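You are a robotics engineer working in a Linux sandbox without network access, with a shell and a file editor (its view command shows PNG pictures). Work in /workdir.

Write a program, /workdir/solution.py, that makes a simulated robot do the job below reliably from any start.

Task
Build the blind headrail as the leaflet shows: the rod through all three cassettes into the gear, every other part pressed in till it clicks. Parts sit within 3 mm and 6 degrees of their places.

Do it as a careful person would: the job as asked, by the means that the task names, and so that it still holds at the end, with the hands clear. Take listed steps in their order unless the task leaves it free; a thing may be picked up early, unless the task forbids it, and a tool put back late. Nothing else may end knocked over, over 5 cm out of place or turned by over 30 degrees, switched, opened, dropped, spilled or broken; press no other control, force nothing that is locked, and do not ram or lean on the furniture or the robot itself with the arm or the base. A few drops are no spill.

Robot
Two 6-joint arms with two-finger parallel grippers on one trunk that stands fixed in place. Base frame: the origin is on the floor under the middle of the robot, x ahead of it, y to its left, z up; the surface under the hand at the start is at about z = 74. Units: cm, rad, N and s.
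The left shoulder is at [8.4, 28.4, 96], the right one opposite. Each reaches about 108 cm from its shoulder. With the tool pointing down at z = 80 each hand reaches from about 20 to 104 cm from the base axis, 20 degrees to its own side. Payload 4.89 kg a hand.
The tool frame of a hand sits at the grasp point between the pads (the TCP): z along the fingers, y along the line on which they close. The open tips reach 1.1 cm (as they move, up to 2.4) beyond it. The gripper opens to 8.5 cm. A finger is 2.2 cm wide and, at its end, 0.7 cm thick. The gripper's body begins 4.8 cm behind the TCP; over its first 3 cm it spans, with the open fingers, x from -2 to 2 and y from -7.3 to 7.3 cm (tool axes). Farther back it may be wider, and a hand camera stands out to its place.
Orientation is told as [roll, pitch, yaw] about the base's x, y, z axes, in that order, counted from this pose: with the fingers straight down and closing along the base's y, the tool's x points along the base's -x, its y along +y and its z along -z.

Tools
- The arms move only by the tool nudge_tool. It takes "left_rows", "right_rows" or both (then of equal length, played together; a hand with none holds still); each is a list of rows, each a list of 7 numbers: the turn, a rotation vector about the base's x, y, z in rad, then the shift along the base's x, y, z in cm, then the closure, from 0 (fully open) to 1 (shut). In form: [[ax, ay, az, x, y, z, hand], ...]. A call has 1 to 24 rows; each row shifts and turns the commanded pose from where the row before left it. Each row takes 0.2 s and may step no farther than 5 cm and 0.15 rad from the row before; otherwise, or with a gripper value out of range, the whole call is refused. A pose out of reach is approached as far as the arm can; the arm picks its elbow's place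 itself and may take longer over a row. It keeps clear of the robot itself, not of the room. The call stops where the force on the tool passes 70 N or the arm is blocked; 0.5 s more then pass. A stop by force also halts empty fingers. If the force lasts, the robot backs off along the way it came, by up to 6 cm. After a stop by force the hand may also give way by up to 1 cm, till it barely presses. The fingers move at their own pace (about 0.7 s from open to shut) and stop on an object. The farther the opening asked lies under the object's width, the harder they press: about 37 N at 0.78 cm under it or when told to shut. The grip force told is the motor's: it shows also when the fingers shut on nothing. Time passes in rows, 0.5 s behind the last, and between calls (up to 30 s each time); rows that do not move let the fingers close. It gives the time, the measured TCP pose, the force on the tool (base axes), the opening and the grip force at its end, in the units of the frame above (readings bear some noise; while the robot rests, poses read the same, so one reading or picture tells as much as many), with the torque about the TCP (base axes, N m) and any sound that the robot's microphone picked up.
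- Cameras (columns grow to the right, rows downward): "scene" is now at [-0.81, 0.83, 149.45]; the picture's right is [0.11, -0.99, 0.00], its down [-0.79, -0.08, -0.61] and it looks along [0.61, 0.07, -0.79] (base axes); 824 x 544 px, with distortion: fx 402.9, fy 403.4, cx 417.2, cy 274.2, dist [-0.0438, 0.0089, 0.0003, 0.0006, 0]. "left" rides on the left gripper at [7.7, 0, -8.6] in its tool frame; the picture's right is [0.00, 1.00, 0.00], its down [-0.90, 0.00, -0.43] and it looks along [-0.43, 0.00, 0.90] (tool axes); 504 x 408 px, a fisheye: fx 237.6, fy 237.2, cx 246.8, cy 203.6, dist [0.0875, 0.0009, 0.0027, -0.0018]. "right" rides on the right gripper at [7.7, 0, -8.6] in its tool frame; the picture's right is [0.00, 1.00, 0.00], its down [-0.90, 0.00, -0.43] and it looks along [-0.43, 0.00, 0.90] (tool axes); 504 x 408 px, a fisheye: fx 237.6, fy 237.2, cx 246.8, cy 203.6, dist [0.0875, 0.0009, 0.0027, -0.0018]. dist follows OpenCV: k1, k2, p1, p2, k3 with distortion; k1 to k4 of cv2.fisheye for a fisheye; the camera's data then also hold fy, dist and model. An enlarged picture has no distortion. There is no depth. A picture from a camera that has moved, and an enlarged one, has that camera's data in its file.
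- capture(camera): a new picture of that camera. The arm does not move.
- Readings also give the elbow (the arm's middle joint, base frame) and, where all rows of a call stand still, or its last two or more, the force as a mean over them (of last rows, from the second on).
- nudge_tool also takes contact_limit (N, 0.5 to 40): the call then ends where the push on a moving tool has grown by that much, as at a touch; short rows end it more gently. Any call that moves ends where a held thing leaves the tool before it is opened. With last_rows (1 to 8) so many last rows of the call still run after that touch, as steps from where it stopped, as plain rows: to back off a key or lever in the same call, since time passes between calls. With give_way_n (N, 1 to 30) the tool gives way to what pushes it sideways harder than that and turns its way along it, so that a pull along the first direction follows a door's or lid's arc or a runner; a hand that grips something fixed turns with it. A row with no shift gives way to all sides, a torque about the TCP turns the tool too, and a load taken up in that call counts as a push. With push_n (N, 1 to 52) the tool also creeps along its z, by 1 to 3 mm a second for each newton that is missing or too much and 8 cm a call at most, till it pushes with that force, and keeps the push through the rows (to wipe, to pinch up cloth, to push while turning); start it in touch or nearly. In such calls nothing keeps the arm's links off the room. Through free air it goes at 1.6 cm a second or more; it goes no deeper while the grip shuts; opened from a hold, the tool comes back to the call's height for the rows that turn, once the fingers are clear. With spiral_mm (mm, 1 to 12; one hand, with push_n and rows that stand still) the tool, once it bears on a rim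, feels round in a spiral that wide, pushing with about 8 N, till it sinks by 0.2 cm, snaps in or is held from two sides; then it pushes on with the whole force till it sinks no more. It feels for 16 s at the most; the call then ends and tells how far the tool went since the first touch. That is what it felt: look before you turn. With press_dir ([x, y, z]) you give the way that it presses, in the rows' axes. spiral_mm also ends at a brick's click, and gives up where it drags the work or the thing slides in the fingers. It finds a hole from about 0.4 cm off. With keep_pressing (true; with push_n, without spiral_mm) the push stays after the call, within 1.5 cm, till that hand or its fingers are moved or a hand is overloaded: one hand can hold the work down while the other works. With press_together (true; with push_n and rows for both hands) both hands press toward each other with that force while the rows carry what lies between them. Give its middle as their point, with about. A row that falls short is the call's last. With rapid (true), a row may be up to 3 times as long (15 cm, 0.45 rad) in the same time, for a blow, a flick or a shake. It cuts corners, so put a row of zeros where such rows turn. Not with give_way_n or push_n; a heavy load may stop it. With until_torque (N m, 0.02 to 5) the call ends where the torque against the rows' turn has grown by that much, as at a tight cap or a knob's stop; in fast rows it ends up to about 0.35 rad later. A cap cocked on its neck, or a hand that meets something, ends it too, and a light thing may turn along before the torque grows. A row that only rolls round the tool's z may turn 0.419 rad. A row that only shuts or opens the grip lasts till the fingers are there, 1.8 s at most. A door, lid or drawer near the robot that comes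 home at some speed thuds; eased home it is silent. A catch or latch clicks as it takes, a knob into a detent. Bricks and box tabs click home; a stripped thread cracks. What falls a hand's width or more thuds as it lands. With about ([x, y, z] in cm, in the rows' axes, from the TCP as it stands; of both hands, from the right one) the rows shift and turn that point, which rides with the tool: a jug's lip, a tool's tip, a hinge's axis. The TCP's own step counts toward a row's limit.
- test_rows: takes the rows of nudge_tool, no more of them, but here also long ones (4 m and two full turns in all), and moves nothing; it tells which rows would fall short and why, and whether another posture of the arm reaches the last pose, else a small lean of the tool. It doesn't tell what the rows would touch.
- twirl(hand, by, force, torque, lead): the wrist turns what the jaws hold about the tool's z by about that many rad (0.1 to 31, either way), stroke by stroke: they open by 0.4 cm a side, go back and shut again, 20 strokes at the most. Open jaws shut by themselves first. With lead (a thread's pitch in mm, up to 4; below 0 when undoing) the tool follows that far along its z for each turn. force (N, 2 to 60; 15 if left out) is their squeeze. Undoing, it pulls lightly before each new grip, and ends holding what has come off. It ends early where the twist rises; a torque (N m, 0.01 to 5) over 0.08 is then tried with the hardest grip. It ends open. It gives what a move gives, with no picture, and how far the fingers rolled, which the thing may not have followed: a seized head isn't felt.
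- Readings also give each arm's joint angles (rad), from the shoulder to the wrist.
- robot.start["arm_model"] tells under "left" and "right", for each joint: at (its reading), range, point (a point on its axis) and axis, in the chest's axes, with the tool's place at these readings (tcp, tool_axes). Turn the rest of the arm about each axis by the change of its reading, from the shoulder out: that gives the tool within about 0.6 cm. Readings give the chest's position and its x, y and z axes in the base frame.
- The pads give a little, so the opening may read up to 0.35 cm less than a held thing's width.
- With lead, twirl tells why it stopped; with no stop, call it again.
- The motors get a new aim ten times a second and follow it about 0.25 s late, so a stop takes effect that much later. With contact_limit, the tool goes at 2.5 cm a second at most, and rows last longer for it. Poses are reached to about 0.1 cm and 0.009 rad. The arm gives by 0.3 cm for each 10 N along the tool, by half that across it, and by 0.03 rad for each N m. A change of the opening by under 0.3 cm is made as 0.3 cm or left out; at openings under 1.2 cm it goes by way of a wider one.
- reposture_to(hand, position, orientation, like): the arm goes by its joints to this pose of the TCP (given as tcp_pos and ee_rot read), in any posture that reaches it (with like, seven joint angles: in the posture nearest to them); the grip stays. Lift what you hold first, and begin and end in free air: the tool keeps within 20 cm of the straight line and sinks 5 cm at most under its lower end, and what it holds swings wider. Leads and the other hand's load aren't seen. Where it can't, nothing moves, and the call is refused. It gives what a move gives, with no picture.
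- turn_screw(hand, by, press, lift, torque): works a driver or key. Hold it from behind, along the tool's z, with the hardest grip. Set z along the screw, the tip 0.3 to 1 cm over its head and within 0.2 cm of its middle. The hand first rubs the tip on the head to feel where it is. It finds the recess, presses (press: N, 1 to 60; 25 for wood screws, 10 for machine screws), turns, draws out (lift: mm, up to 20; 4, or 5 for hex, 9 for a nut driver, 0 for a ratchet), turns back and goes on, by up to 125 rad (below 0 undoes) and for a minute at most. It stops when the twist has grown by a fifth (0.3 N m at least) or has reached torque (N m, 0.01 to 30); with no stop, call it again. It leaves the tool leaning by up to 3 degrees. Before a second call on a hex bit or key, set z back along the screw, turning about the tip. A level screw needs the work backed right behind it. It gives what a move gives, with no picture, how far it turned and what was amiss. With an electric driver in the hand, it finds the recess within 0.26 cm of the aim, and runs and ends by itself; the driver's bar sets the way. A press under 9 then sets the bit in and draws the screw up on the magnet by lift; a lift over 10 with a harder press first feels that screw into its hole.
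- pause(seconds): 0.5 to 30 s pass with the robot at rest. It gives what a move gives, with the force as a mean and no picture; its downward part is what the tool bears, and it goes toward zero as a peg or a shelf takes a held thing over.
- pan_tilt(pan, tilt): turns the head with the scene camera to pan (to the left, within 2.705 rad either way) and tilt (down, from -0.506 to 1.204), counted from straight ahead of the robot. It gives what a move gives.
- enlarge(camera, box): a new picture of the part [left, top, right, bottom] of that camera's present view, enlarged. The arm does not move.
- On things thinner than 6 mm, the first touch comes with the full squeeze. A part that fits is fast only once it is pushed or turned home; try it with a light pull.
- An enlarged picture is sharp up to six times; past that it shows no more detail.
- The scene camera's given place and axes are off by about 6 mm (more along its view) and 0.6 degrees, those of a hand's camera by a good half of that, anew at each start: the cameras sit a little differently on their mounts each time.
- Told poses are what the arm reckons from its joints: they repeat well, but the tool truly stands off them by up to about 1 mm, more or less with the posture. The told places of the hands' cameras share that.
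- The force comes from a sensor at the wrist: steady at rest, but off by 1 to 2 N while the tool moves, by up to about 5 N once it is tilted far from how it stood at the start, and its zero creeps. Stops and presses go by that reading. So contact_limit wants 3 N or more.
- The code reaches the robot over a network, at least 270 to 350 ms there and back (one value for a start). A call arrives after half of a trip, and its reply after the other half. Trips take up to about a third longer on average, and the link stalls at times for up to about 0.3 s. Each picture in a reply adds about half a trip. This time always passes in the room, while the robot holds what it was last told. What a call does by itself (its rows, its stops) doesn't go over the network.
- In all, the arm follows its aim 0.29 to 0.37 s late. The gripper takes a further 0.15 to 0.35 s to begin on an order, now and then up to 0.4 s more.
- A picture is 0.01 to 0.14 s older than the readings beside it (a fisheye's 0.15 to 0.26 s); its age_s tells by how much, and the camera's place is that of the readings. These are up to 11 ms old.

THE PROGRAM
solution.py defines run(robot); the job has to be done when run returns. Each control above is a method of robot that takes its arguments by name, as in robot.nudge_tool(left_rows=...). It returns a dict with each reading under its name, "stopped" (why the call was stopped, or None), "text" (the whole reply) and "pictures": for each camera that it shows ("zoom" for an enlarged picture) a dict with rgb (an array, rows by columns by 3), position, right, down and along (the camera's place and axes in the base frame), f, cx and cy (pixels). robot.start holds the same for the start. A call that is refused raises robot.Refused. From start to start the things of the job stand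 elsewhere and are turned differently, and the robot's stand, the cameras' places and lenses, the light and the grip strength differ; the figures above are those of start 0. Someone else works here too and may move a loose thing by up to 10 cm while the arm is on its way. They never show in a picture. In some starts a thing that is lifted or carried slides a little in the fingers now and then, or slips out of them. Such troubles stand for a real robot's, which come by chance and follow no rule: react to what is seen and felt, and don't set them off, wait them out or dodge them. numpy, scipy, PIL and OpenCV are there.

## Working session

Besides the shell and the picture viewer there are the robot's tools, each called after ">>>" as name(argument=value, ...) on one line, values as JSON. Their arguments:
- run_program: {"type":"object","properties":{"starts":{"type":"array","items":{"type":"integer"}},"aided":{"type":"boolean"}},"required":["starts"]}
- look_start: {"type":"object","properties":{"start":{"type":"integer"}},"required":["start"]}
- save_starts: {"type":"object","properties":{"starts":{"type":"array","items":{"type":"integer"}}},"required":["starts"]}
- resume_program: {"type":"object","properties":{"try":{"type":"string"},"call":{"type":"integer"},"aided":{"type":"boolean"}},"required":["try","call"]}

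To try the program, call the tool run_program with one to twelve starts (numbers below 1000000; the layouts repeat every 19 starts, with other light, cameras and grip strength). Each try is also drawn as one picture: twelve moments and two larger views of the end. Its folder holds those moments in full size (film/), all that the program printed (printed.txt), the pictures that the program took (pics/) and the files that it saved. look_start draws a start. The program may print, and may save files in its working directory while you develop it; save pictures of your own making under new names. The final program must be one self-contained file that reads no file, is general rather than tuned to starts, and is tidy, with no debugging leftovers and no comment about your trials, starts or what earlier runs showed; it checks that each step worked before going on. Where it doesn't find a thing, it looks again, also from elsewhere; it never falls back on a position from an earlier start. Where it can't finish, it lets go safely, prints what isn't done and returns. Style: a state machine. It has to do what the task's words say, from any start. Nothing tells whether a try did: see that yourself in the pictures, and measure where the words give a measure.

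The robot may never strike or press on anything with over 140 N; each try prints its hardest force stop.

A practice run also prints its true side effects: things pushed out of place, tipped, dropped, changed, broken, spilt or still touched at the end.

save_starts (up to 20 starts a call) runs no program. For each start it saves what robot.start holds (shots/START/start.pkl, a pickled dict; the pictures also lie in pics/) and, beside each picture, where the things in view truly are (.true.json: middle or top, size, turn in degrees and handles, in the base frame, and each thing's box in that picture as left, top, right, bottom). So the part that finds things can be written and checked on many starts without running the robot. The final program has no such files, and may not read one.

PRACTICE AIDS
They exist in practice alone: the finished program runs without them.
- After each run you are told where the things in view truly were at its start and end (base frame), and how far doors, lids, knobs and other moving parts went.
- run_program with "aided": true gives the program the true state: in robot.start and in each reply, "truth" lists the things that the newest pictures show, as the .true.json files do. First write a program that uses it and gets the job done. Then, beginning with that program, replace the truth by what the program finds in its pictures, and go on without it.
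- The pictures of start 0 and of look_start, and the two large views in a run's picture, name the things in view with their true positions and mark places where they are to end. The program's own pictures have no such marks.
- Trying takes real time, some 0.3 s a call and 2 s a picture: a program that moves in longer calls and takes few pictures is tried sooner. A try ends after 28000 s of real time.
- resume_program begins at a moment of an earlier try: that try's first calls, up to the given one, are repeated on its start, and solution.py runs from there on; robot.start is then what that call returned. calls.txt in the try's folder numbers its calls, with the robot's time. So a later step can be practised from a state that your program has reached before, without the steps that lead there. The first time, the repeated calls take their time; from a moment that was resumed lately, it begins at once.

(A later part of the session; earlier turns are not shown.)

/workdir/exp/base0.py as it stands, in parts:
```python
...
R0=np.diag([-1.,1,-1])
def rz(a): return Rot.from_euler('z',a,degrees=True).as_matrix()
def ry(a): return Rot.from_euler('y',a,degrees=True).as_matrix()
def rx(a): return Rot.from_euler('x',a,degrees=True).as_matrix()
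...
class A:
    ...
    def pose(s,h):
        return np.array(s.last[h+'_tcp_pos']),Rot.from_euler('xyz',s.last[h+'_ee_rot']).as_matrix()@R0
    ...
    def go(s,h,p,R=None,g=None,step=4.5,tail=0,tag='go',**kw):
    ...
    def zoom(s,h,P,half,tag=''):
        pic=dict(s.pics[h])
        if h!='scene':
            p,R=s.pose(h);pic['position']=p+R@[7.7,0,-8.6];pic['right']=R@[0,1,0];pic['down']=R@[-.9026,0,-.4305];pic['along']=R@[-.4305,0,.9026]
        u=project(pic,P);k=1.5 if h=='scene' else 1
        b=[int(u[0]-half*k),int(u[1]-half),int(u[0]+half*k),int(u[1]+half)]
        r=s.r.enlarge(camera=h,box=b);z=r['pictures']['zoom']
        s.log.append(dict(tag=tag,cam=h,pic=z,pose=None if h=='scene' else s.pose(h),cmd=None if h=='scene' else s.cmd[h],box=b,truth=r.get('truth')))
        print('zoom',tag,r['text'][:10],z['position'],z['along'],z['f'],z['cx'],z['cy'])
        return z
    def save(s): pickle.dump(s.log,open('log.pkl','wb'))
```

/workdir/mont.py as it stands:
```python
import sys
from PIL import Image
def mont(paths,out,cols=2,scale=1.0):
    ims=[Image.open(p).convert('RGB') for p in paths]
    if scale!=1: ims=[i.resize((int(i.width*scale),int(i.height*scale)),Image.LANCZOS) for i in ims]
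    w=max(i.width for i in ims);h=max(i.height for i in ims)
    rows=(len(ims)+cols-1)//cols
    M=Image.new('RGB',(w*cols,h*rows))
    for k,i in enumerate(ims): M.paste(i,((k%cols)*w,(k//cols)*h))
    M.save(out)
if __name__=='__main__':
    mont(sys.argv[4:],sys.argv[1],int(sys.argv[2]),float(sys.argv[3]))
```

>>> run_program(starts=[1], aided=true)

```text
start 1: the program crashed; ended at 45 s after 30 calls; force stops 0; side effects: none; picture: runs/005_start1/film.png
truly, at the start (base frame, cm): drive rod middle [45.8, 5.0, 76.3], turned -90.0 degrees; winder gear middle [50.3, 41.7, 76.5], turned 94.0 degrees; cord cassette middle [43.3, -33.8, 76.3], turned -97.0 degrees; cord cassette middle [56.8, -27.4, 76.3], turned 68.0 degrees; cord cassette middle [67.8, -4.0, 76.3], turned 11.0 degrees; end plug middle [83.7, -27.4, 74.9], turned 13.0 degrees; mounting clip middle [69.9, 5.6, 75.2], turned -87.0 degrees; mounting clip middle [42.6, 23.3, 75.7], turned 14.0 degrees; headrail channel middle [56.3, 8.0, 76.6], turned -90.0 degrees; headrail work board middle [55.3, 2.0, 75.0], turned -90.0 degrees
truly, at the end (base frame, cm): drive rod middle [45.8, 5.0, 76.3], turned -90.0 degrees; winder gear middle [50.3, 41.7, 76.5], turned 94.0 degrees; cord cassette middle [43.3, -33.8, 76.3], turned -97.0 degrees; cord cassette middle [56.8, -27.4, 76.3], turned 68.0 degrees; cord cassette middle [67.8, -4.0, 76.3], turned 11.0 degrees; end plug middle [83.7, -27.4, 74.9], turned 13.0 degrees; mounting clip middle [69.9, 5.6, 75.2], turned -87.0 degrees; mounting clip middle [42.6, 23.3, 75.7], turned 14.0 degrees; headrail channel middle [56.3, 8.0, 76.6], turned -90.0 degrees; headrail work board middle [55.3, 2.0, 75.0], turned -90.0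 degrees
use left p [ 55.08   5.   100.01] dp [-0.02 -0.03 -0.09] dr [0.003 0.002 0.003] F [0.6, -0.3, -0.6] T [0.04, 0.1, 0.0] w 8.53 0.1 None []
go left p [ 57.06   5.01 100.  ] dp [-0.04 -0.02 -0.1 ] dr [0.003 0.002 0.003] F [1.0, -0.3, 0.6] T [0.02, 0.12, 0.01] w 8.53 0.0 None []
pause left p [ 57.06   5.02 100.02] dp [-0.04 -0.01 -0.08] dr [0.003 0.002 0.003] F [0.9, -0.1, 0.2] T [-0.01, 0.12, 0.0] w 8.53 0.1 None []
go left p [ 57.03   8.   100.04] dp [-0.07 -0.03 -0.06] dr [0.002 0.    0.003] F [1.2, -0.7, -0.2] T [0.1, 0.16, 0.0] w 8.53 0.0 None []
pause left p [ 57.05   8.02 100.04] dp [-0.05 -0.01 -0.06] dr [0.002 0.    0.003] F [1.2, -0.6, 0.0] T [0.1, 0.15, 0.0] w 8.53 0.1 None []
go left p [ 59.1    8.04 100.07] dp [ 0.    0.01 -0.03] dr [0.002 0.    0.001] F [0.4, -1.1, -0.3] T [0.14, 0.06, 0.01] w 8.53 0.0 None []
pause left p [ 59.09   8.04 100.07] dp [-0.01  0.01 -0.03] dr [0.002 0.    0.001] F [0.2, -1.2, -0.4] T [0.15, 0.02, 0.0] w 8.53 0.1 None []
go left p [ 59.07  11.02 100.01] dp [-0.03 -0.01 -0.09] dr [0.002 0.    0.003] F [1.5, -1.3, 0.1] T [0.18, 0.21, 0.0] w 8.53 0.0 None []
pause left p [ 59.07  11.01 100.01] dp [-0.03 -0.02 -0.09] dr [0.002 0.    0.003] F [1.4, -1.0, 0.1] T [0.14, 0.2, -0.01] w 8.53 0.1 None []
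go left p [59.07 11.01 96.07] dp [-0.03 -0.02 -0.03] dr [0.002 0.    0.002] F [0.7, -1.0, 0.5] T [0.15, 0.11, 0.01] w 8.53 0.1 None []
pause left p [59.07 11.01 96.07] dp [-0.03 -0.02 -0.03] dr [0.002 0.    0.002] F [0.7, -1.1, 0.3] T [0.16, 0.11, 0.01] w 8.53 0.0 None []
go left p [ 55.     4.96 109.96] dp [ 0.   -0.04 -0.04] dr [0.002 0.002 0.002] F [0.4, -0.3, -1.4] T [0.06, 0.07, -0.02] w 8.53 0.2 None []
go right p [ 55.05 -24.97 107.95] dp [ 0.05  0.03 -0.05] dr [ 0.001 -0.002  0.001] F [4.6, -0.8, 1.4] T [-0.08, 0.26, 0.64] w 8.53 0.1 None []
Traceback (most recent call last):
  File "solution.py", line 67, in run
    a.zoom('right',[55,5,116],110)
    ~~~~~~^^^^^^^^^^^^^^^^^^^^^^^^
  File "solution.py", line 47, in zoom
    r=s.r.enlarge(camera=h,box=b);z=r['pictures']['zoom']
Refused: -88 is not a number from 0 to 408
```

```bash
cd /workdir; d=$(ls -d runs/*|tail -1); cat $d/printed.txt | cut -c1-220; ls $d;  python3 mont.py /tmp/a.png 3 1 $d/pics/*_zoom.png
```

```text
go right p [ 49.97 -44.96 104.98] dp [-0.03  0.04 -0.02] dr [ 0.003 -0.002  0.   ] F [0.5, -0.9, 0.2] T [0.12, 0.09, 0.0] w 8.53 0.0 None []
pause right p [ 49.99 -44.97 104.99] dp [-0.01  0.03 -0.01] dr [0. 0. 0.] F [0.7, -0.6, -0.2] T [0.09, 0.12, 0.01] w 8.53 0.0 None []
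pause right p [ 49.99 -44.97 104.99] dp [-0.01  0.03 -0.01] dr [0. 0. 0.] F [0.9, -0.3, -0.3] T [0.05, 0.15, 0.01] w 8.53 0.1 None []
go left p [55.03  4.99 99.87] dp [ 0.03 -0.01 -0.13] dr [0.005 0.002 0.005] F [0.4, -0.6, -0.9] T [0.09, 0.06, 0.01] w 8.53 0.1 None []
pause left p [55.01  5.02 99.9 ] dp [ 0.01  0.02 -0.1 ] dr [0.003 0.002 0.003] F [0.3, -0.6, -0.6] T [0.08, 0.05, 0.0] w 8.53 0.1 None []
pause left p [55.01  5.02 99.9 ] dp [ 0.01  0.02 -0.1 ] dr [0.003 0.002 0.003] F [0.3, -0.5, -0.7] T [0.07, 0.05, 0.01] w 8.53 0.0 None []
pause left p [55.02  5.02 99.9 ] dp [ 0.02  0.02 -0.1 ] dr [0.003 0.002 0.003] F [0.2, -0.4, -1.0] T [0.06, 0.03, 0.01] w 8.53 0.0 None []
zoom  3.35 times [ -0.6    0.15 149.67] [ 0.634  0.012 -0.773] 1504.7 433.4 647.2
go left p [55.01  5.02 99.9 ] dp [-0.04  0.02 -0.1 ] dr [0.003 0.002 0.003] F [0.3, -0.5, -0.8] T [0.07, 0.06, 0.01] w 8.53 0.1 None []
pause left p [55.01  5.02 99.9 ] dp [-0.04  0.02 -0.1 ] dr [0.003 0.002 0.003] F [0.2, -0.6, -1.0] T [0.08, 0.03, 0.02] w 8.53 0.2 None []
go left p [55.14  5.02 99.9 ] dp [ 0.04  0.02 -0.1 ] dr [0.003 0.002 0.003] F [0.7, 0.0, -1.1] T [-0.01, 0.11, 0.01] w 8.53 0.1 None []
pause left p [55.13  5.02 99.9 ] dp [ 0.03  0.02 -0.1 ] dr [0.003 0.002 0.003] F [0.7, -0.2, -0.8] T [0.03, 0.1, 0.01] w 8.53 0.0 None []
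go left p [55.13  5.02 99.9 ] dp [ 0.03 -0.01 -0.1 ] dr [0.003 0.002 0.003] F [0.7, 0.0, -0.8] T [0.0, 0.11, 0.01] w 8.53 0.1 None []
pause left p [55.13  5.02 99.9 ] dp [ 0.03 -0.01 -0.1 ] dr [0.003 0.002 0.003] F [0.7, -0.1, -1.1] T [0.01, 0.1, 0.01] w 8.53 0.1 None []
go left p [ 55.08   5.   100.01] dp [-0.02 -0.03 -0.09] dr [0.003 0.002 0.003] F [0.5, -0.1, -0.5] T [0.01, 0.07, 0.01] w 8.53 0.0 None []
pause left p [ 55.08   5.   100.01] dp [-0.02 -0.03 -0.09] dr [0.003 0.002 0.003] F [0.6, -0.3, -0.6] T [0.04, 0.1, 0.0] w 8.53 0.1 None []
go left p [ 57.06   5.01 100.  ] dp [-0.04 -0.02 -0.1 ] dr [0.003 0.002 0.003] F [1.0, -0.3, 0.6] T [0.02, 0.12, 0.01] w 8.53 0.0 None []
pause left p [ 57.06   5.02 100.02] dp [-0.04 -0.01 -0.08] dr [0.003 0.002 0.003] F [0.9, -0.1, 0.2] T [-0.01, 0.12, 0.0] w 8.53 0.1 None []
go left p [ 57.03   8.   100.04] dp [-0.07 -0.03 -0.06] dr [0.002 0.    0.003] F [1.2, -0.7, -0.2] T [0.1, 0.16, 0.0] w 8.53 0.0 None []
pause left p [ 57.05   8.02 100.04] dp [-0.05 -0.01 -0.06] dr [0.002 0.    0.003] F [1.2, -0.6, 0.0] T [0.1, 0.15, 0.0] w 8.53 0.1 None []
go left p [ 59.1    8.04 100.07] dp [ 0.    0.01 -0.03] dr [0.002 0.    0.001] F [0.4, -1.1, -0.3] T [0.14, 0.06, 0.01] w 8.53 0.0 None []
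pause left p [ 59.09   8.04 100.07] dp [-0.01  0.01 -0.03] dr [0.002 0.    0.001] F [0.2, -1.2, -0.4] T [0.15, 0.02, 0.0] w 8.53 0.1 None []
go left p [ 59.07  11.02 100.01] dp [-0.03 -0.01 -0.09] dr [0.002 0.    0.003] F [1.5, -1.3, 0.1] T [0.18, 0.21, 0.0] w 8.53 0.0 None []
pause left p [ 59.07  11.01 100.01] dp [-0.03 -0.02 -0.09] dr [0.002 0.    0.003] F [1.4, -1.0, 0.1] T [0.14, 0.2, -0.01] w 8.53 0.1 None []
go left p [59.07 11.01 96.07] dp [-0.03 -0.02 -0.03] dr [0.002 0.    0.002] F [0.7, -1.0, 0.5] T [0.15, 0.11, 0.01] w 8.53 0.1 None []
pause left p [59.07 11.01 96.07] dp [-0.03 -0.02 -0.03] dr [0.002 0.    0.002] F [0.7, -1.1, 0.3] T [0.16, 0.11, 0.01] w 8.53 0.0 None []
go left p [ 55.     4.96 109.96] dp [ 0.   -0.04 -0.04] dr [0.002 0.002 0.002] F [0.4, -0.3, -1.4] T [0.06, 0.07, -0.02] w 8.53 0.2 None []
go right p [ 55.05 -24.97 107.95] dp [ 0.05  0.03 -0.05] dr [ 0.001 -0.002  0.001] F [4.6, -0.8, 1.4] T [-0.08, 0.26, 0.64] w 8.53 0.1 None []
Traceback (most recent call last):
  File "solution.py", line 67, in run
    a.zoom('right',[55,5,116],110)
    ~~~~~~^^^^^^^^^^^^^^^^^^^^^^^^
  File "solution.py", line 47, in zoom
    r=s.r.enlarge(camera=h,box=b);z=r['pictures']['zoom']
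Refused: -88 is not a number from 0 to 408
calls.txt
film
film.png
pics
printed.txt
solution.py
```

View /tmp/a.png

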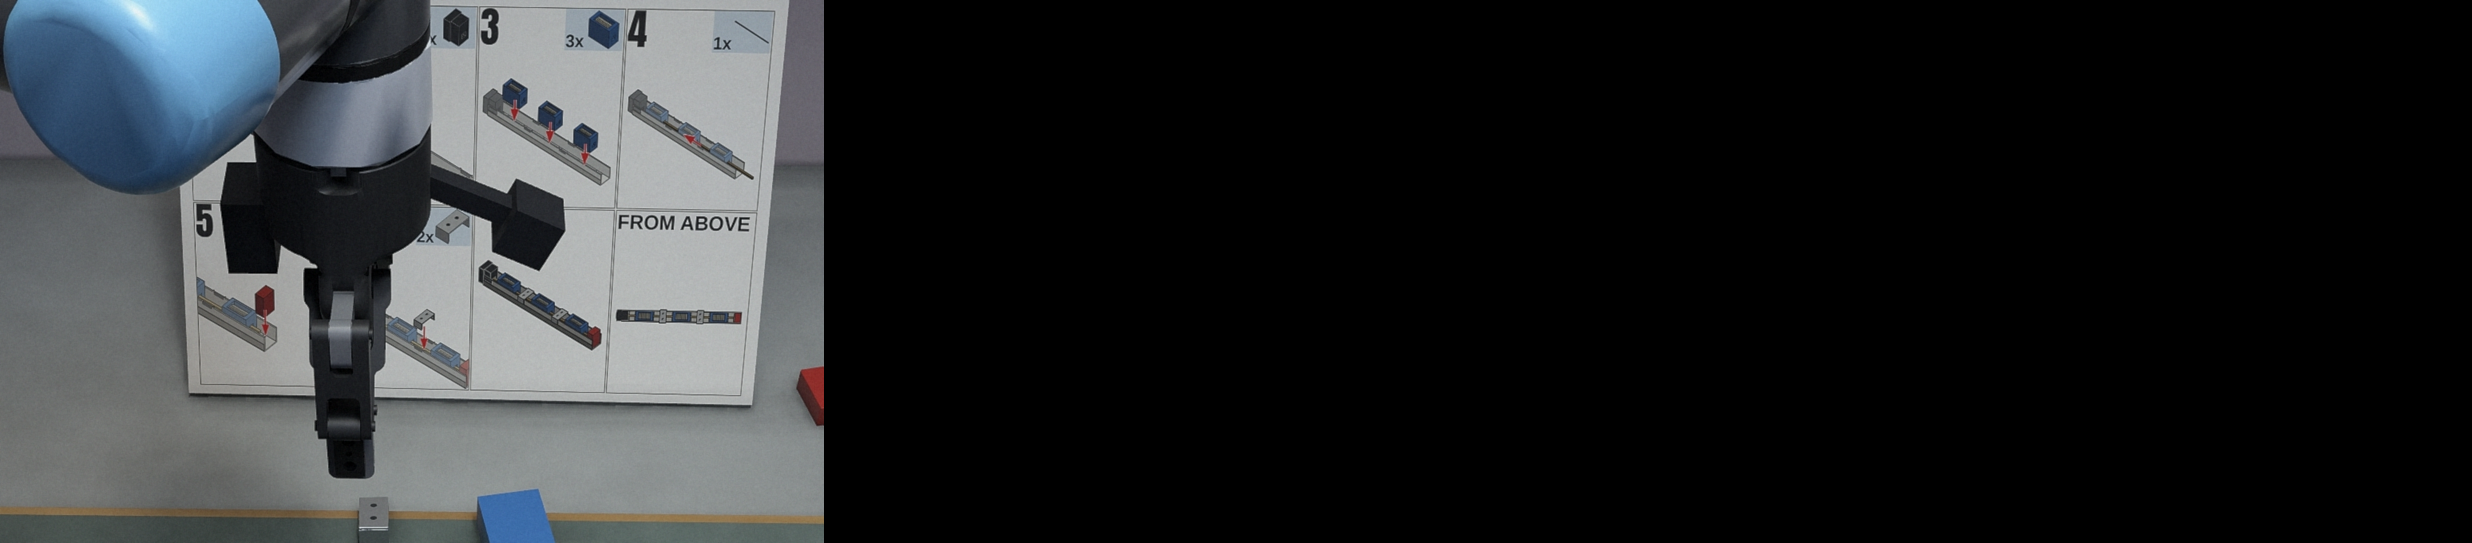

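```bash
cd /workdir; python3 - <<'E'
s=open('exp/base0.py').read()
s=s.replace("        r=s.r.enlarge(","        W,H=(824,544) if h=='scene' else (504,408)\n        b=[max(0,min(W-9,b[0])),max(0,min(H-9,b[1])),max(9,min(W,b[2])),max(9,min(H,b[3]))]\n        r=s.r.enlarge(")
s=s.replace("        print('zoom',tag,r['text'][:10],z['position'],z['along'],z['f'],z['cx'],z['cy'])\n","")
open('exp/base0.py','w').write(s)
E
cat exp/base0.py > solution.py; cat >> solution.py <<'E'
def run(robot):
    a=A(robot)
    T=robot.start['truth']
    a.go('right',[50,-45,105],R0)
    a.go('left',[55,5,110],rz(90)@R0,tail=2)
    a.go('right',[55,-20,108],rx(112)@rz(-90)@R0,tail=2)
    a.zoom('right',[55,5,118],90,'open y')
    a.zoom('right',[55,5,112],40,'open y')
    a.go('left',[55,5,110],rz(90)@R0,g=1,tail=5)
    a.zoom('right',[55,5,112],40,'shut')
    a.go('left',[55,5,110],rz(90)@R0,g=.67,tail=5)
    a.zoom('right',[55,5,112],40,'.67')
    a.go('left',[55,5,110],rz(90)@R0,g=.35,tail=5)
    a.zoom('right',[55,5,112],40,'.35')
    a.go('left',[55,5,110],rz(0)@R0,g=1,tail=2)
    a.zoom('right',[53,5,116],90,'side')
    a.go('right',[50,-45,105],R0)
    # parts close up
    g=np.array([50.3,41.7,76.5])
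    a.go('left',[50,30,95],R0,g=0)
    for yaw,t in ((4,0),(94,35),(-86,35),(4,35),(-150,35)):
        R=rz(yaw)@ry(-t)@R0
        al=R@[-.4305,0,.9026]
        if t==0: al=np.array([0,0,-1.])
        cam=g-al*(19 if t else 16)
        a.go('left',cam-R@[7.7,0,-8.6]+[0,0,6],R)
        a.go('left',cam-R@[7.7,0,-8.6],R,tail=2)
        a.zoom('left',g,42,'gear')
        a.go('left',cam-R@[7.7,0,-8.6]+[0,0,6],R)
        a.go('left',[50,40,95],rz(yaw/3)@R0,g=0)
    a.save()
E
```

```text
(no output)
```

>>> run_program(starts=[1], aided=true)

```text
start 1: the program ran to its end; ended at 81 s after 40 calls; force stops 0; side effects: none; picture: runs/006_start1/film.png
truly, at the start (base frame, cm): drive rod middle [45.8, 5.0, 76.3], turned -90.0 degrees; winder gear middle [50.3, 41.7, 76.5], turned 94.0 degrees; cord cassette middle [43.3, -33.8, 76.3], turned -97.0 degrees; cord cassette middle [56.8, -27.4, 76.3], turned 68.0 degrees; cord cassette middle [67.8, -4.0, 76.3], turned 11.0 degrees; end plug middle [83.7, -27.4, 74.9], turned 13.0 degrees; mounting clip middle [69.9, 5.6, 75.2], turned -87.0 degrees; mounting clip middle [42.6, 23.3, 75.7], turned 14.0 degrees; headrail channel middle [56.3, 8.0, 76.6], turned -90.0 degrees; headrail work board middle [55.3, 2.0, 75.0], turned -90.0 degrees
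truly, at the end (base frame, cm): drive rod middle [45.8, 5.0, 76.3], turned -90.0 degrees; winder gear middle [50.3, 41.7, 76.5], turned 94.0 degrees; cord cassette middle [43.3, -33.8, 76.3], turned -97.0 degrees; cord cassette middle [56.8, -27.4, 76.3], turned 68.0 degrees; cord cassette middle [67.8, -4.0, 76.3], turned 11.0 degrees; end plug middle [83.7, -27.4, 74.9], turned 13.0 degrees; mounting clip middle [69.9, 5.6, 75.2], turned -87.0 degrees; mounting clip middle [42.6, 23.3, 75.7], turned 14.0 degrees; headrail channel middle [56.3, 8.0, 76.6], turned -90.0 degrees
dp [-0.011  0.023  0.05 ] dr [-0.004  0.002  0.   ] F [0.3, -0.7, -0.5] T [0.1, 0.03, -0.01] w 8.53 0.1 None []
go left p [50.02 39.97 95.05] dp [ 0.02 -0.03  0.05] dr [-0.002 -0.004 -0.   ] F [1.2, -0.5, -0.8] T [0.07, 0.18, -0.01] w 8.53 0.0 None []
go left p [50.69 36.35 89.33] dp [ 0.021 -0.066  0.102] dr [ 0.003  0.    -0.004] F [1.5, -0.5, -0.7] T [0.13, 0.23, 0.14] w 8.53 0.0 None []
go left p [50.72 36.37 83.32] dp [ 0.051 -0.046  0.092] dr [ 0.002  0.002 -0.002] F [1.3, -0.6, 0.2] T [0.07, 0.2, 0.12] w 8.53 0.1 None []
go left p [50.66 36.38 89.3 ] dp [-0.009 -0.036  0.072] dr [ 0.002  0.    -0.004] F [1.4, -1.2, 0.0] T [0.16, 0.21, 0.1] w 8.53 0.0 None []
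go left p [50.05 39.88 95.11] dp [ 0.05 -0.12  0.11] dr [0.    0.    0.003] F [0.2, -1.0, -0.5] T [0.14, 0.03, -0.02] w 8.53 0.1 None []
go left p [50.05 47.   89.35] dp [0.119 0.016 0.122] dr [-0.003 -0.001 -0.001] F [0.7, -1.3, 0.5] T [0.18, 0.05, -0.07] w 8.53 0.0 None []
go left p [50.09 46.99 83.32] dp [0.159 0.006 0.092] dr [-0.002  0.001 -0.002] F [0.8, -1.3, 0.2] T [0.16, 0.06, -0.08] w 8.53 0.0 None []
go left p [50.04 47.   89.31] dp [0.109 0.016 0.082] dr [-0.     0.002 -0.003] F [0.4, -0.5, -0.1] T [0.04, 0.02, -0.08] w 8.53 0.0 None []
go left p [50.18 39.99 95.09] dp [ 0.18 -0.01  0.09] dr [-0.001 -0.003 -0.003] F [1.4, 0.0, -0.2] T [-0.01, 0.2, -0.02] w 8.53 0.1 None []
go left p [45.17 41.29 89.36] dp [ 0.154 -0.041  0.132] dr [ 0.001  0.004 -0.003] F [0.7, -0.9, 2.1] T [0.1, 0.27, 0.11] w 8.53 0.1 None []
go left p [45.16 41.29 88.96] dp [ 0.144 -0.041  5.732] dr [ 0.002 -0.002 -0.003] F [0.0, -0.5, 1.7] T [0.04, 0.16, 0.08] w 8.53 0.0 None []
go left p [45.18 41.27 94.93] dp [ 0.164 -0.061  5.702] dr [ 0.    -0.002 -0.004] F [0.2, -1.4, 0.7] T [0.16, 0.09, 0.13] w 8.53 0.1 None []
go left p [ 50.13  39.95 100.78] dp [ 0.13 -0.05  5.78] dr [0.002 0.    0.002] F [1.2, -1.1, -1.1] T [0.13, 0.17, -0.01] w 8.53 0.0 None []
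go left p [55.   44.31 94.91] dp [ 0.113 -0.038  5.682] dr [-0.001 -0.003 -0.002] F [0.6, -1.1, -1.3] T [0.08, 0.13, -0.14] w 8.53 0.1 None []
go left p [55.01 44.3  88.88] dp [ 0.123 -0.048  5.652] dr [ 0.001 -0.004  0.001] F [1.2, -0.2, -0.3] T [0.02, 0.11, -0.1] w 8.53 0.0 None []
go left p [54.99 44.32 94.9 ] dp [ 0.103 -0.028  5.672] dr [ 0.002 -0.005  0.001] F [1.9, -0.6, -1.9] T [-0.01, 0.33, -0.18] w 8.53 0.0 None []
go left p [ 50.05  39.97 100.66] dp [ 0.05 -0.03  5.66] dr [-0.    -0.003 -0.003] F [0.8, -0.6, -0.4] T [0.08, 0.13, 0.0] w 8.53 0.1 None []
```

```bash
cd /workdir; d=$(ls -d runs/*|tail -1); ls $d;  python3 mont.py /tmp/a.png 3 1 $d/pics/*_zoom.png
```

```text
calls.txt
film
film.png
log.pkl
pics
printed.txt
solution.py
```

View /tmp/a.png

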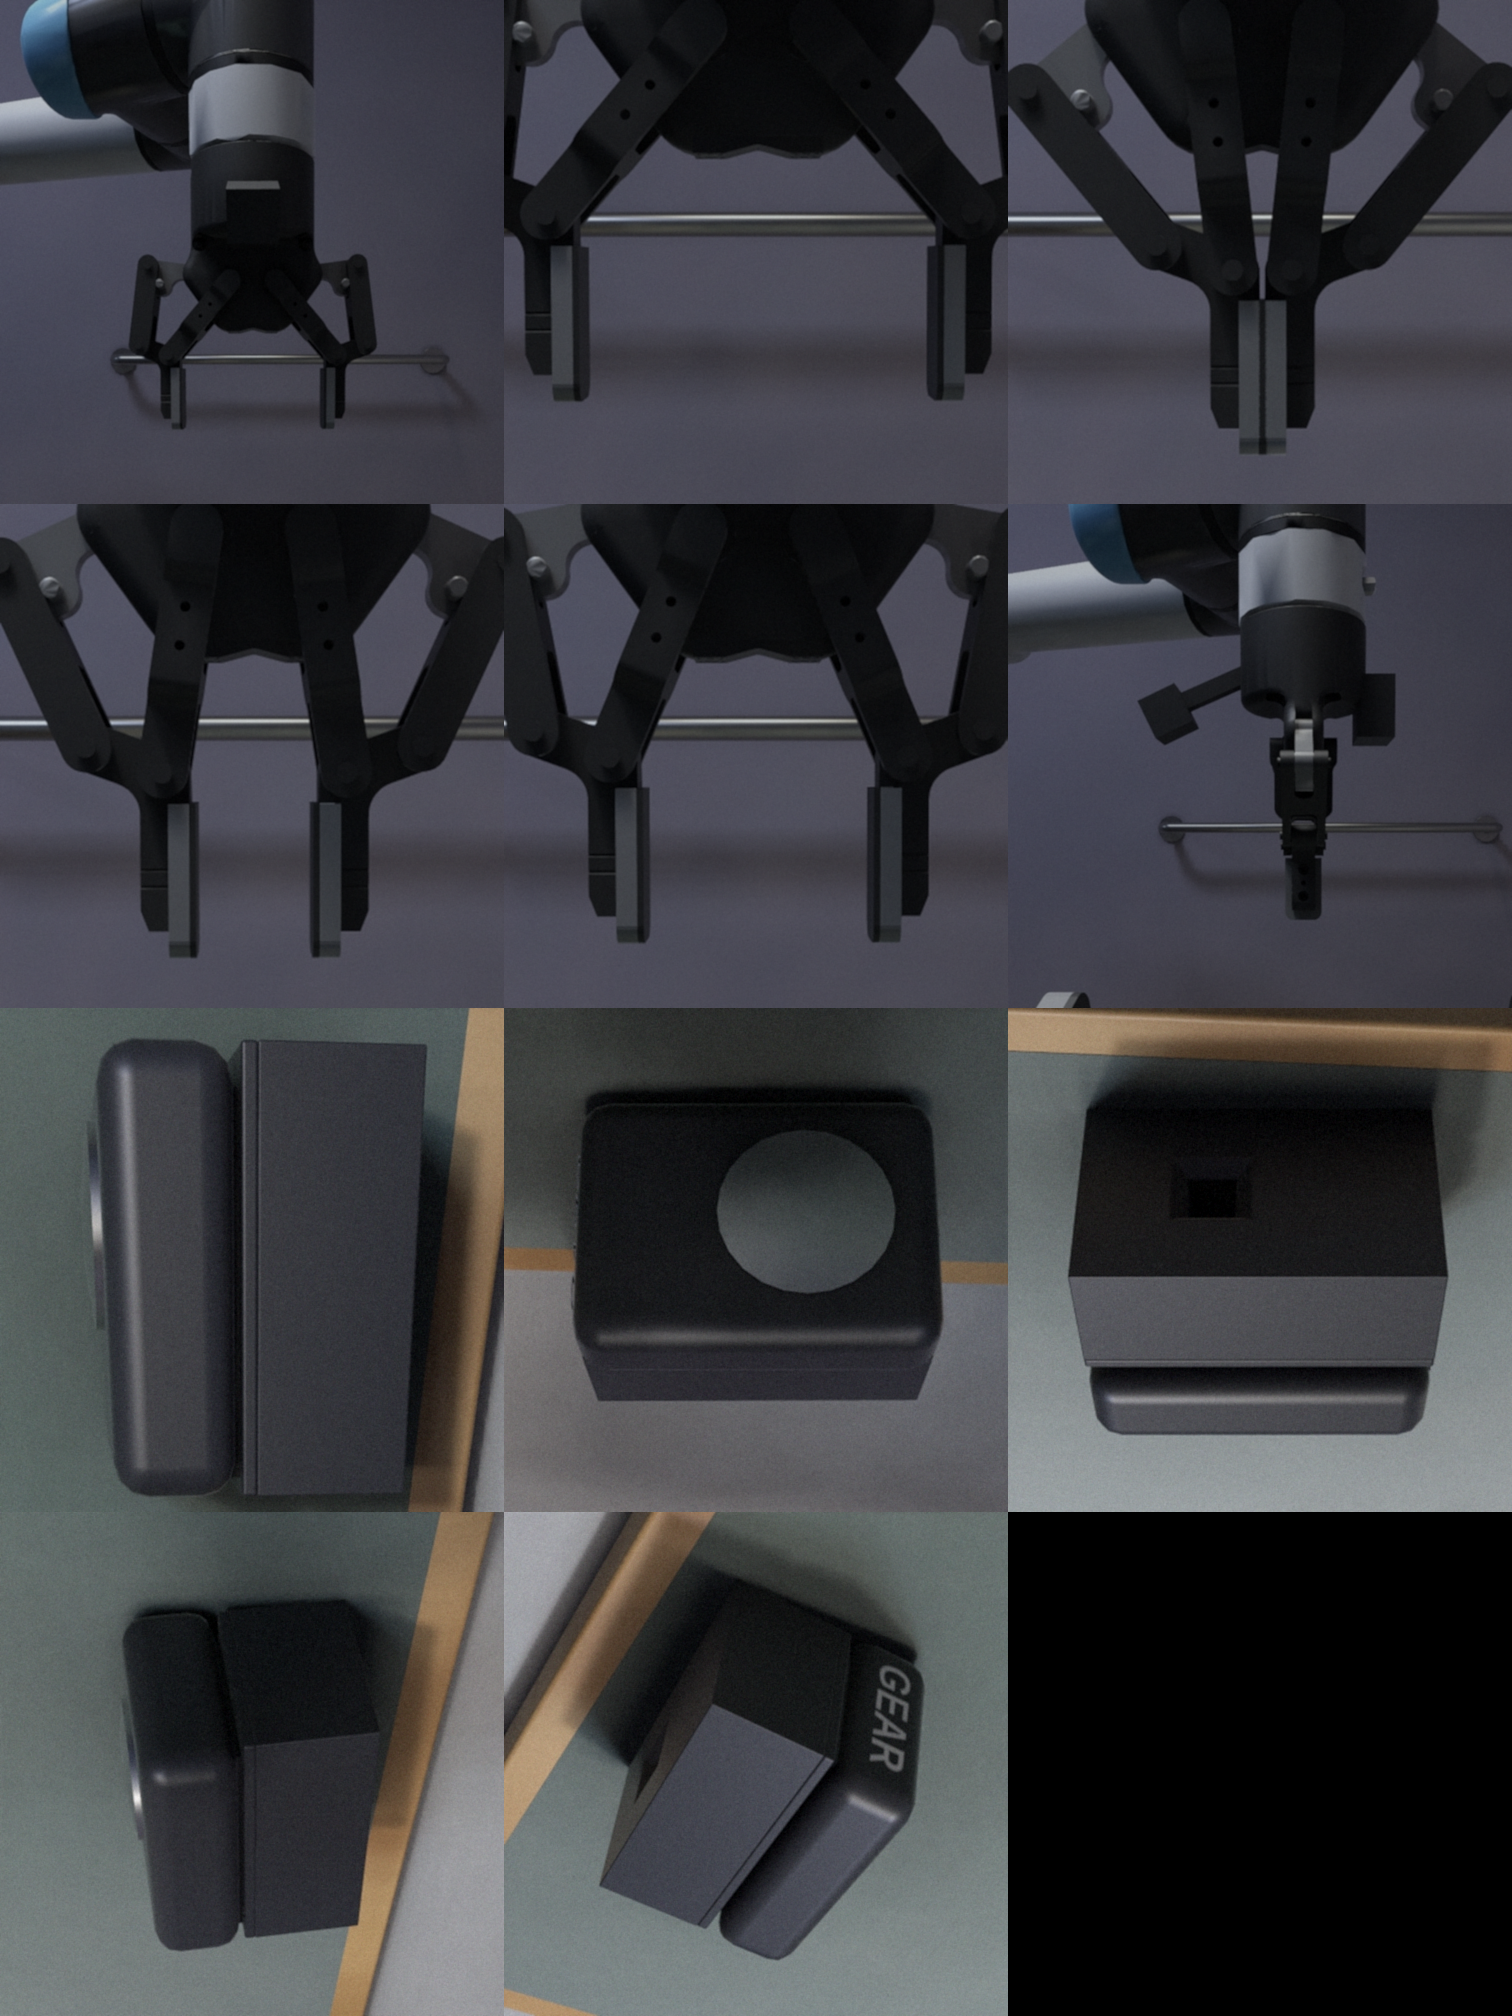

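```bash
cd /workdir; cat >> exp/base0.py <<'E'
def view(a,h,g,yaw,t,dist,half,tag,down=False):
    R=rz(yaw)@ry(-t)@R0
    al=R@[-.4305,0,.9026]
    if down: al=np.array([0,0,-1.])
    g=np.array(g,float)
    p=g-al*dist-R@[7.7,0,-8.6]
    c=a.cmd[h][0]
    y0=np.degrees(np.arctan2(a.cmd[h][1][1,0]*-1,a.cmd[h][1][0,0]*-1))
    if abs(y0-yaw)>100: a.go(h,[c[0],c[1],max(c[2],90)],rz((y0+yaw)/2)@R0)
    if np.linalg.norm(c-p)>8: a.go(h,[p[0],p[1],max(p[2],88)],R)
    a.go(h,p,R,tail=3)
    if np.linalg.norm(a.pose(h)[0]-p)>.5: a.cmd[h]=a.pose(h)
    return a.zoom(h,g,half,tag)
E
cat exp/base0.py > solution.py; cat >> solution.py <<'E'
def run(robot):
    a=A(robot)
    a.go('right',[50,-45,105],R0)
    for y,yaw,t,d,dn in ((22.5,0,0,16,1),(22.5,90,0,16,1),(22.5,-90,0,16,1),(22.5,165,0,16,1),(13,0,0,14,1),(13,90,0,14,1),(3,90,0,14,1),(-6.5,90,0,16,1),(-6.5,0,0,16,1),(-6.5,-90,0,16,1)):
        view(a,'left',[56.3,y,76.5],yaw,t,d,70,'ch',dn)
    view(a,'left',[56.3,-8,76.5],90,40,19,42,'chend')
    view(a,'left',[56.3,24,76.5],-90,40,19,42,'chend')
    view(a,'left',[57.9,13,78],160,35,18,35,'lug')
    view(a,'left',[45.8,21,76.3],-90,35,19,35,'rodend')
    view(a,'left',[45.8,17,76.3],0,0,16,70,'rodend',1)
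    view(a,'left',[42.6,23.3,75.7],14,0,15,45,'clip',1)
    view(a,'left',[42.6,23.3,75.7],-166,40,19,35,'clip')
    a.go('left',[50,30,95],rz(-80)@R0)
    a.go('left',[50,45,105],R0)
    g=[56.8,-27.4,76.3]
    view(a,'right',g,68,0,16,50,'cas',1)
    view(a,'right',g,68,40,19,42,'cas')
    view(a,'right',g,158,40,19,42,'cas')
    view(a,'right',g,-112,40,19,42,'cas')
    view(a,'right',[45.8,-10.5,76.3],90,35,19,42,'rodend')
    view(a,'right',[45.8,-7,76.3],0,0,16,70,'rodend',1)
    view(a,'right',[83.7,-27.4,74.9],13,30,19,35,'plug')
    a.save()
E
```

```text
(no output)
```

>>> run_program(starts=[1], aided=true)

```text
start 1: the program ran to its end; ended at 179 s after 83 calls; force stops 0; side effects: none; picture: runs/007_start1/film.png
truly, at the start (base frame, cm): drive rod middle [45.8, 5.0, 76.3], turned -90.0 degrees; winder gear middle [50.3, 41.7, 76.5], turned 94.0 degrees; cord cassette middle [43.3, -33.8, 76.3], turned -97.0 degrees; cord cassette middle [56.8, -27.4, 76.3], turned 68.0 degrees; cord cassette middle [67.8, -4.0, 76.3], turned 11.0 degrees; end plug middle [83.7, -27.4, 74.9], turned 13.0 degrees; mounting clip middle [69.9, 5.6, 75.2], turned -87.0 degrees; mounting clip middle [42.6, 23.3, 75.7], turned 14.0 degrees; headrail channel middle [56.3, 8.0, 76.6], turned -90.0 degrees; headrail work board middle [55.3, 2.0, 75.0], turned -90.0 degrees
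truly, at the end (base frame, cm): drive rod middle [45.8, 5.0, 76.3], turned -90.0 degrees; winder gear middle [50.3, 41.7, 76.5], turned 94.0 degrees; cord cassette middle [43.3, -33.8, 76.3], turned -97.0 degrees; cord cassette middle [56.8, -27.4, 76.3], turned 68.0 degrees; cord cassette middle [67.8, -4.0, 76.3], turned 11.0 degrees; end plug middle [83.7, -27.4, 74.9], turned 13.0 degrees; mounting clip middle [69.9, 5.6, 75.2], turned -87.0 degrees; mounting clip middle [42.6, 23.3, 75.7], turned 14.0 degrees; headrail leaflet middle [92.9, -1.1, 87.3], turned -91.0 degrees; headrail work board middle [55.3, 2.0, 75.0], turned -90.0 degrees; headrail channel middle [56.3, 8.0, 76.6], turned -90.0 degrees
  0.002] F [0.7, -0.6, -0.6] T [0.07, 0.11, -0.01] w 8.53 0.0 None []
go left p [ 49.95  45.01 105.02] dp [-0.05  0.01  0.02] dr [-0.005 -0.005 -0.002] F [0.3, -0.8, 0.0] T [0.12, 0.05, -0.01] w 8.53 0.1 None []
go right p [ 59.69 -20.18  88.  ] dp [0.006 0.081 0.   ] dr [-0.004 -0.001 -0.001] F [1.6, -0.5, 0.3] T [0.08, 0.22, 0.0] w 8.53 0.0 None []
go right p [ 59.7  -20.18  83.68] dp [ 0.016  0.081 -0.02 ] dr [-0.003 -0.001 -0.002] F [1.4, -0.2, 0.7] T [0.02, 0.21, 0.0] w 8.53 0.0 None []
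go right p [ 54.67 -32.77  88.02] dp [0.066 0.066 0.02 ] dr [-0.005 -0.006 -0.005] F [3.2, -0.7, 0.5] T [0.06, 0.39, 0.31] w 8.53 0.0 None []
go right p [ 54.65 -32.79  82.56] dp [0.046 0.046 0.019] dr [ 0.003 -0.003 -0.001] F [3.0, 0.2, 0.3] T [0.0, 0.37, 0.26] w 8.53 0.2 None []
go right p [ 62.31 -29.56  87.95] dp [ 0.074  0.036 -0.05 ] dr [-0.001  0.002  0.003] F [2.8, 0.8, 1.3] T [-0.1, 0.17, 0.16] w 8.53 0.0 None []
go right p [ 62.38 -29.6   82.46] dp [ 0.144 -0.004 -0.081] dr [-0.001  0.002  0.002] F [2.5, 0.8, 2.1] T [-0.14, 0.1, 0.18] w 8.53 0.1 None []
go right p [ 62.34 -29.59  89.84] dp [ 0.104  0.006 -0.16 ] dr [-0.001  0.002 -0.001] F [0.4, -0.4, 0.0] T [0.06, 0.07, 0.0] w 8.53 0.0 None []
go right p [ 59.08 -21.98  87.86] dp [ 0.084 -0.016 -0.14 ] dr [-0.005 -0.001 -0.003] F [-1.0, -0.9, 0.3] T [0.12, -0.1, 0.1] w 8.53 0.0 None []
go right p [ 59.1  -22.02  82.37] dp [ 0.104 -0.056 -0.171] dr [-0.002 -0.001  0.   ] F [0.0, -1.6, 0.2] T [0.16, 0.0, 0.0] w 8.53 0.1 None []
go right p [ 59.06 -22.03  89.78] dp [ 0.064 -0.066 -0.22 ] dr [-0.001 -0.004 -0.003] F [0.9, -0.5, 0.1] T [0.06, 0.14, -0.01] w 8.53 0.0 None []
go right p [ 45.91 -15.89  87.92] dp [ 0.11  -0.093 -0.08 ] dr [ 0.    -0.003  0.001] F [3.4, -0.5, 1.0] T [0.02, 0.4, 0.29] w 8.53 0.0 None []
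go right p [ 45.9  -15.86  82.88] dp [ 0.1   -0.063 -0.148] dr [ 0.    -0.    -0.001] F [3.2, -0.3, 1.1] T [-0.01, 0.38, 0.26] w 8.53 0.0 None []
go right p [53.57 -7.09 87.79] dp [ 0.07 -0.09 -0.21] dr [ 0.    -0.005  0.   ] F [1.2, 0.0, 0.5] T [0.0, 0.17, 0.0] w 8.53 0.1 None []
go right p [53.61 -7.07 83.51] dp [ 0.11 -0.07 -0.19] dr [-0.002 -0.002  0.002] F [1.5, -0.1, 0.6] T [0.03, 0.21, 0.02] w 8.53 0.0 None []
go right p [ 79.24 -28.56  87.88] dp [ 0.11  -0.105 -0.12 ] dr [ 0.002  0.002 -0.002] F [1.1, -1.5, 0.6] T [0.19, 0.22, 0.15] w 8.53 0.1 None []
go right p [ 79.17 -28.55  81.9 ] dp [ 0.04  -0.095 -0.164] dr [ 0.002  0.002 -0.002] F [0.8, -2.0, 0.2] T [0.26, 0.15, 0.18] w 8.53 0.1 None []
```

```bash
cd /workdir; d=$(ls -d runs/*|tail -1); ls $d/pics/*_zoom.png | wc -l;  python3 mont.py /tmp/a.png 4 1 $(ls $d/pics/*_zoom.png | tail -14)
```

```text
24
```

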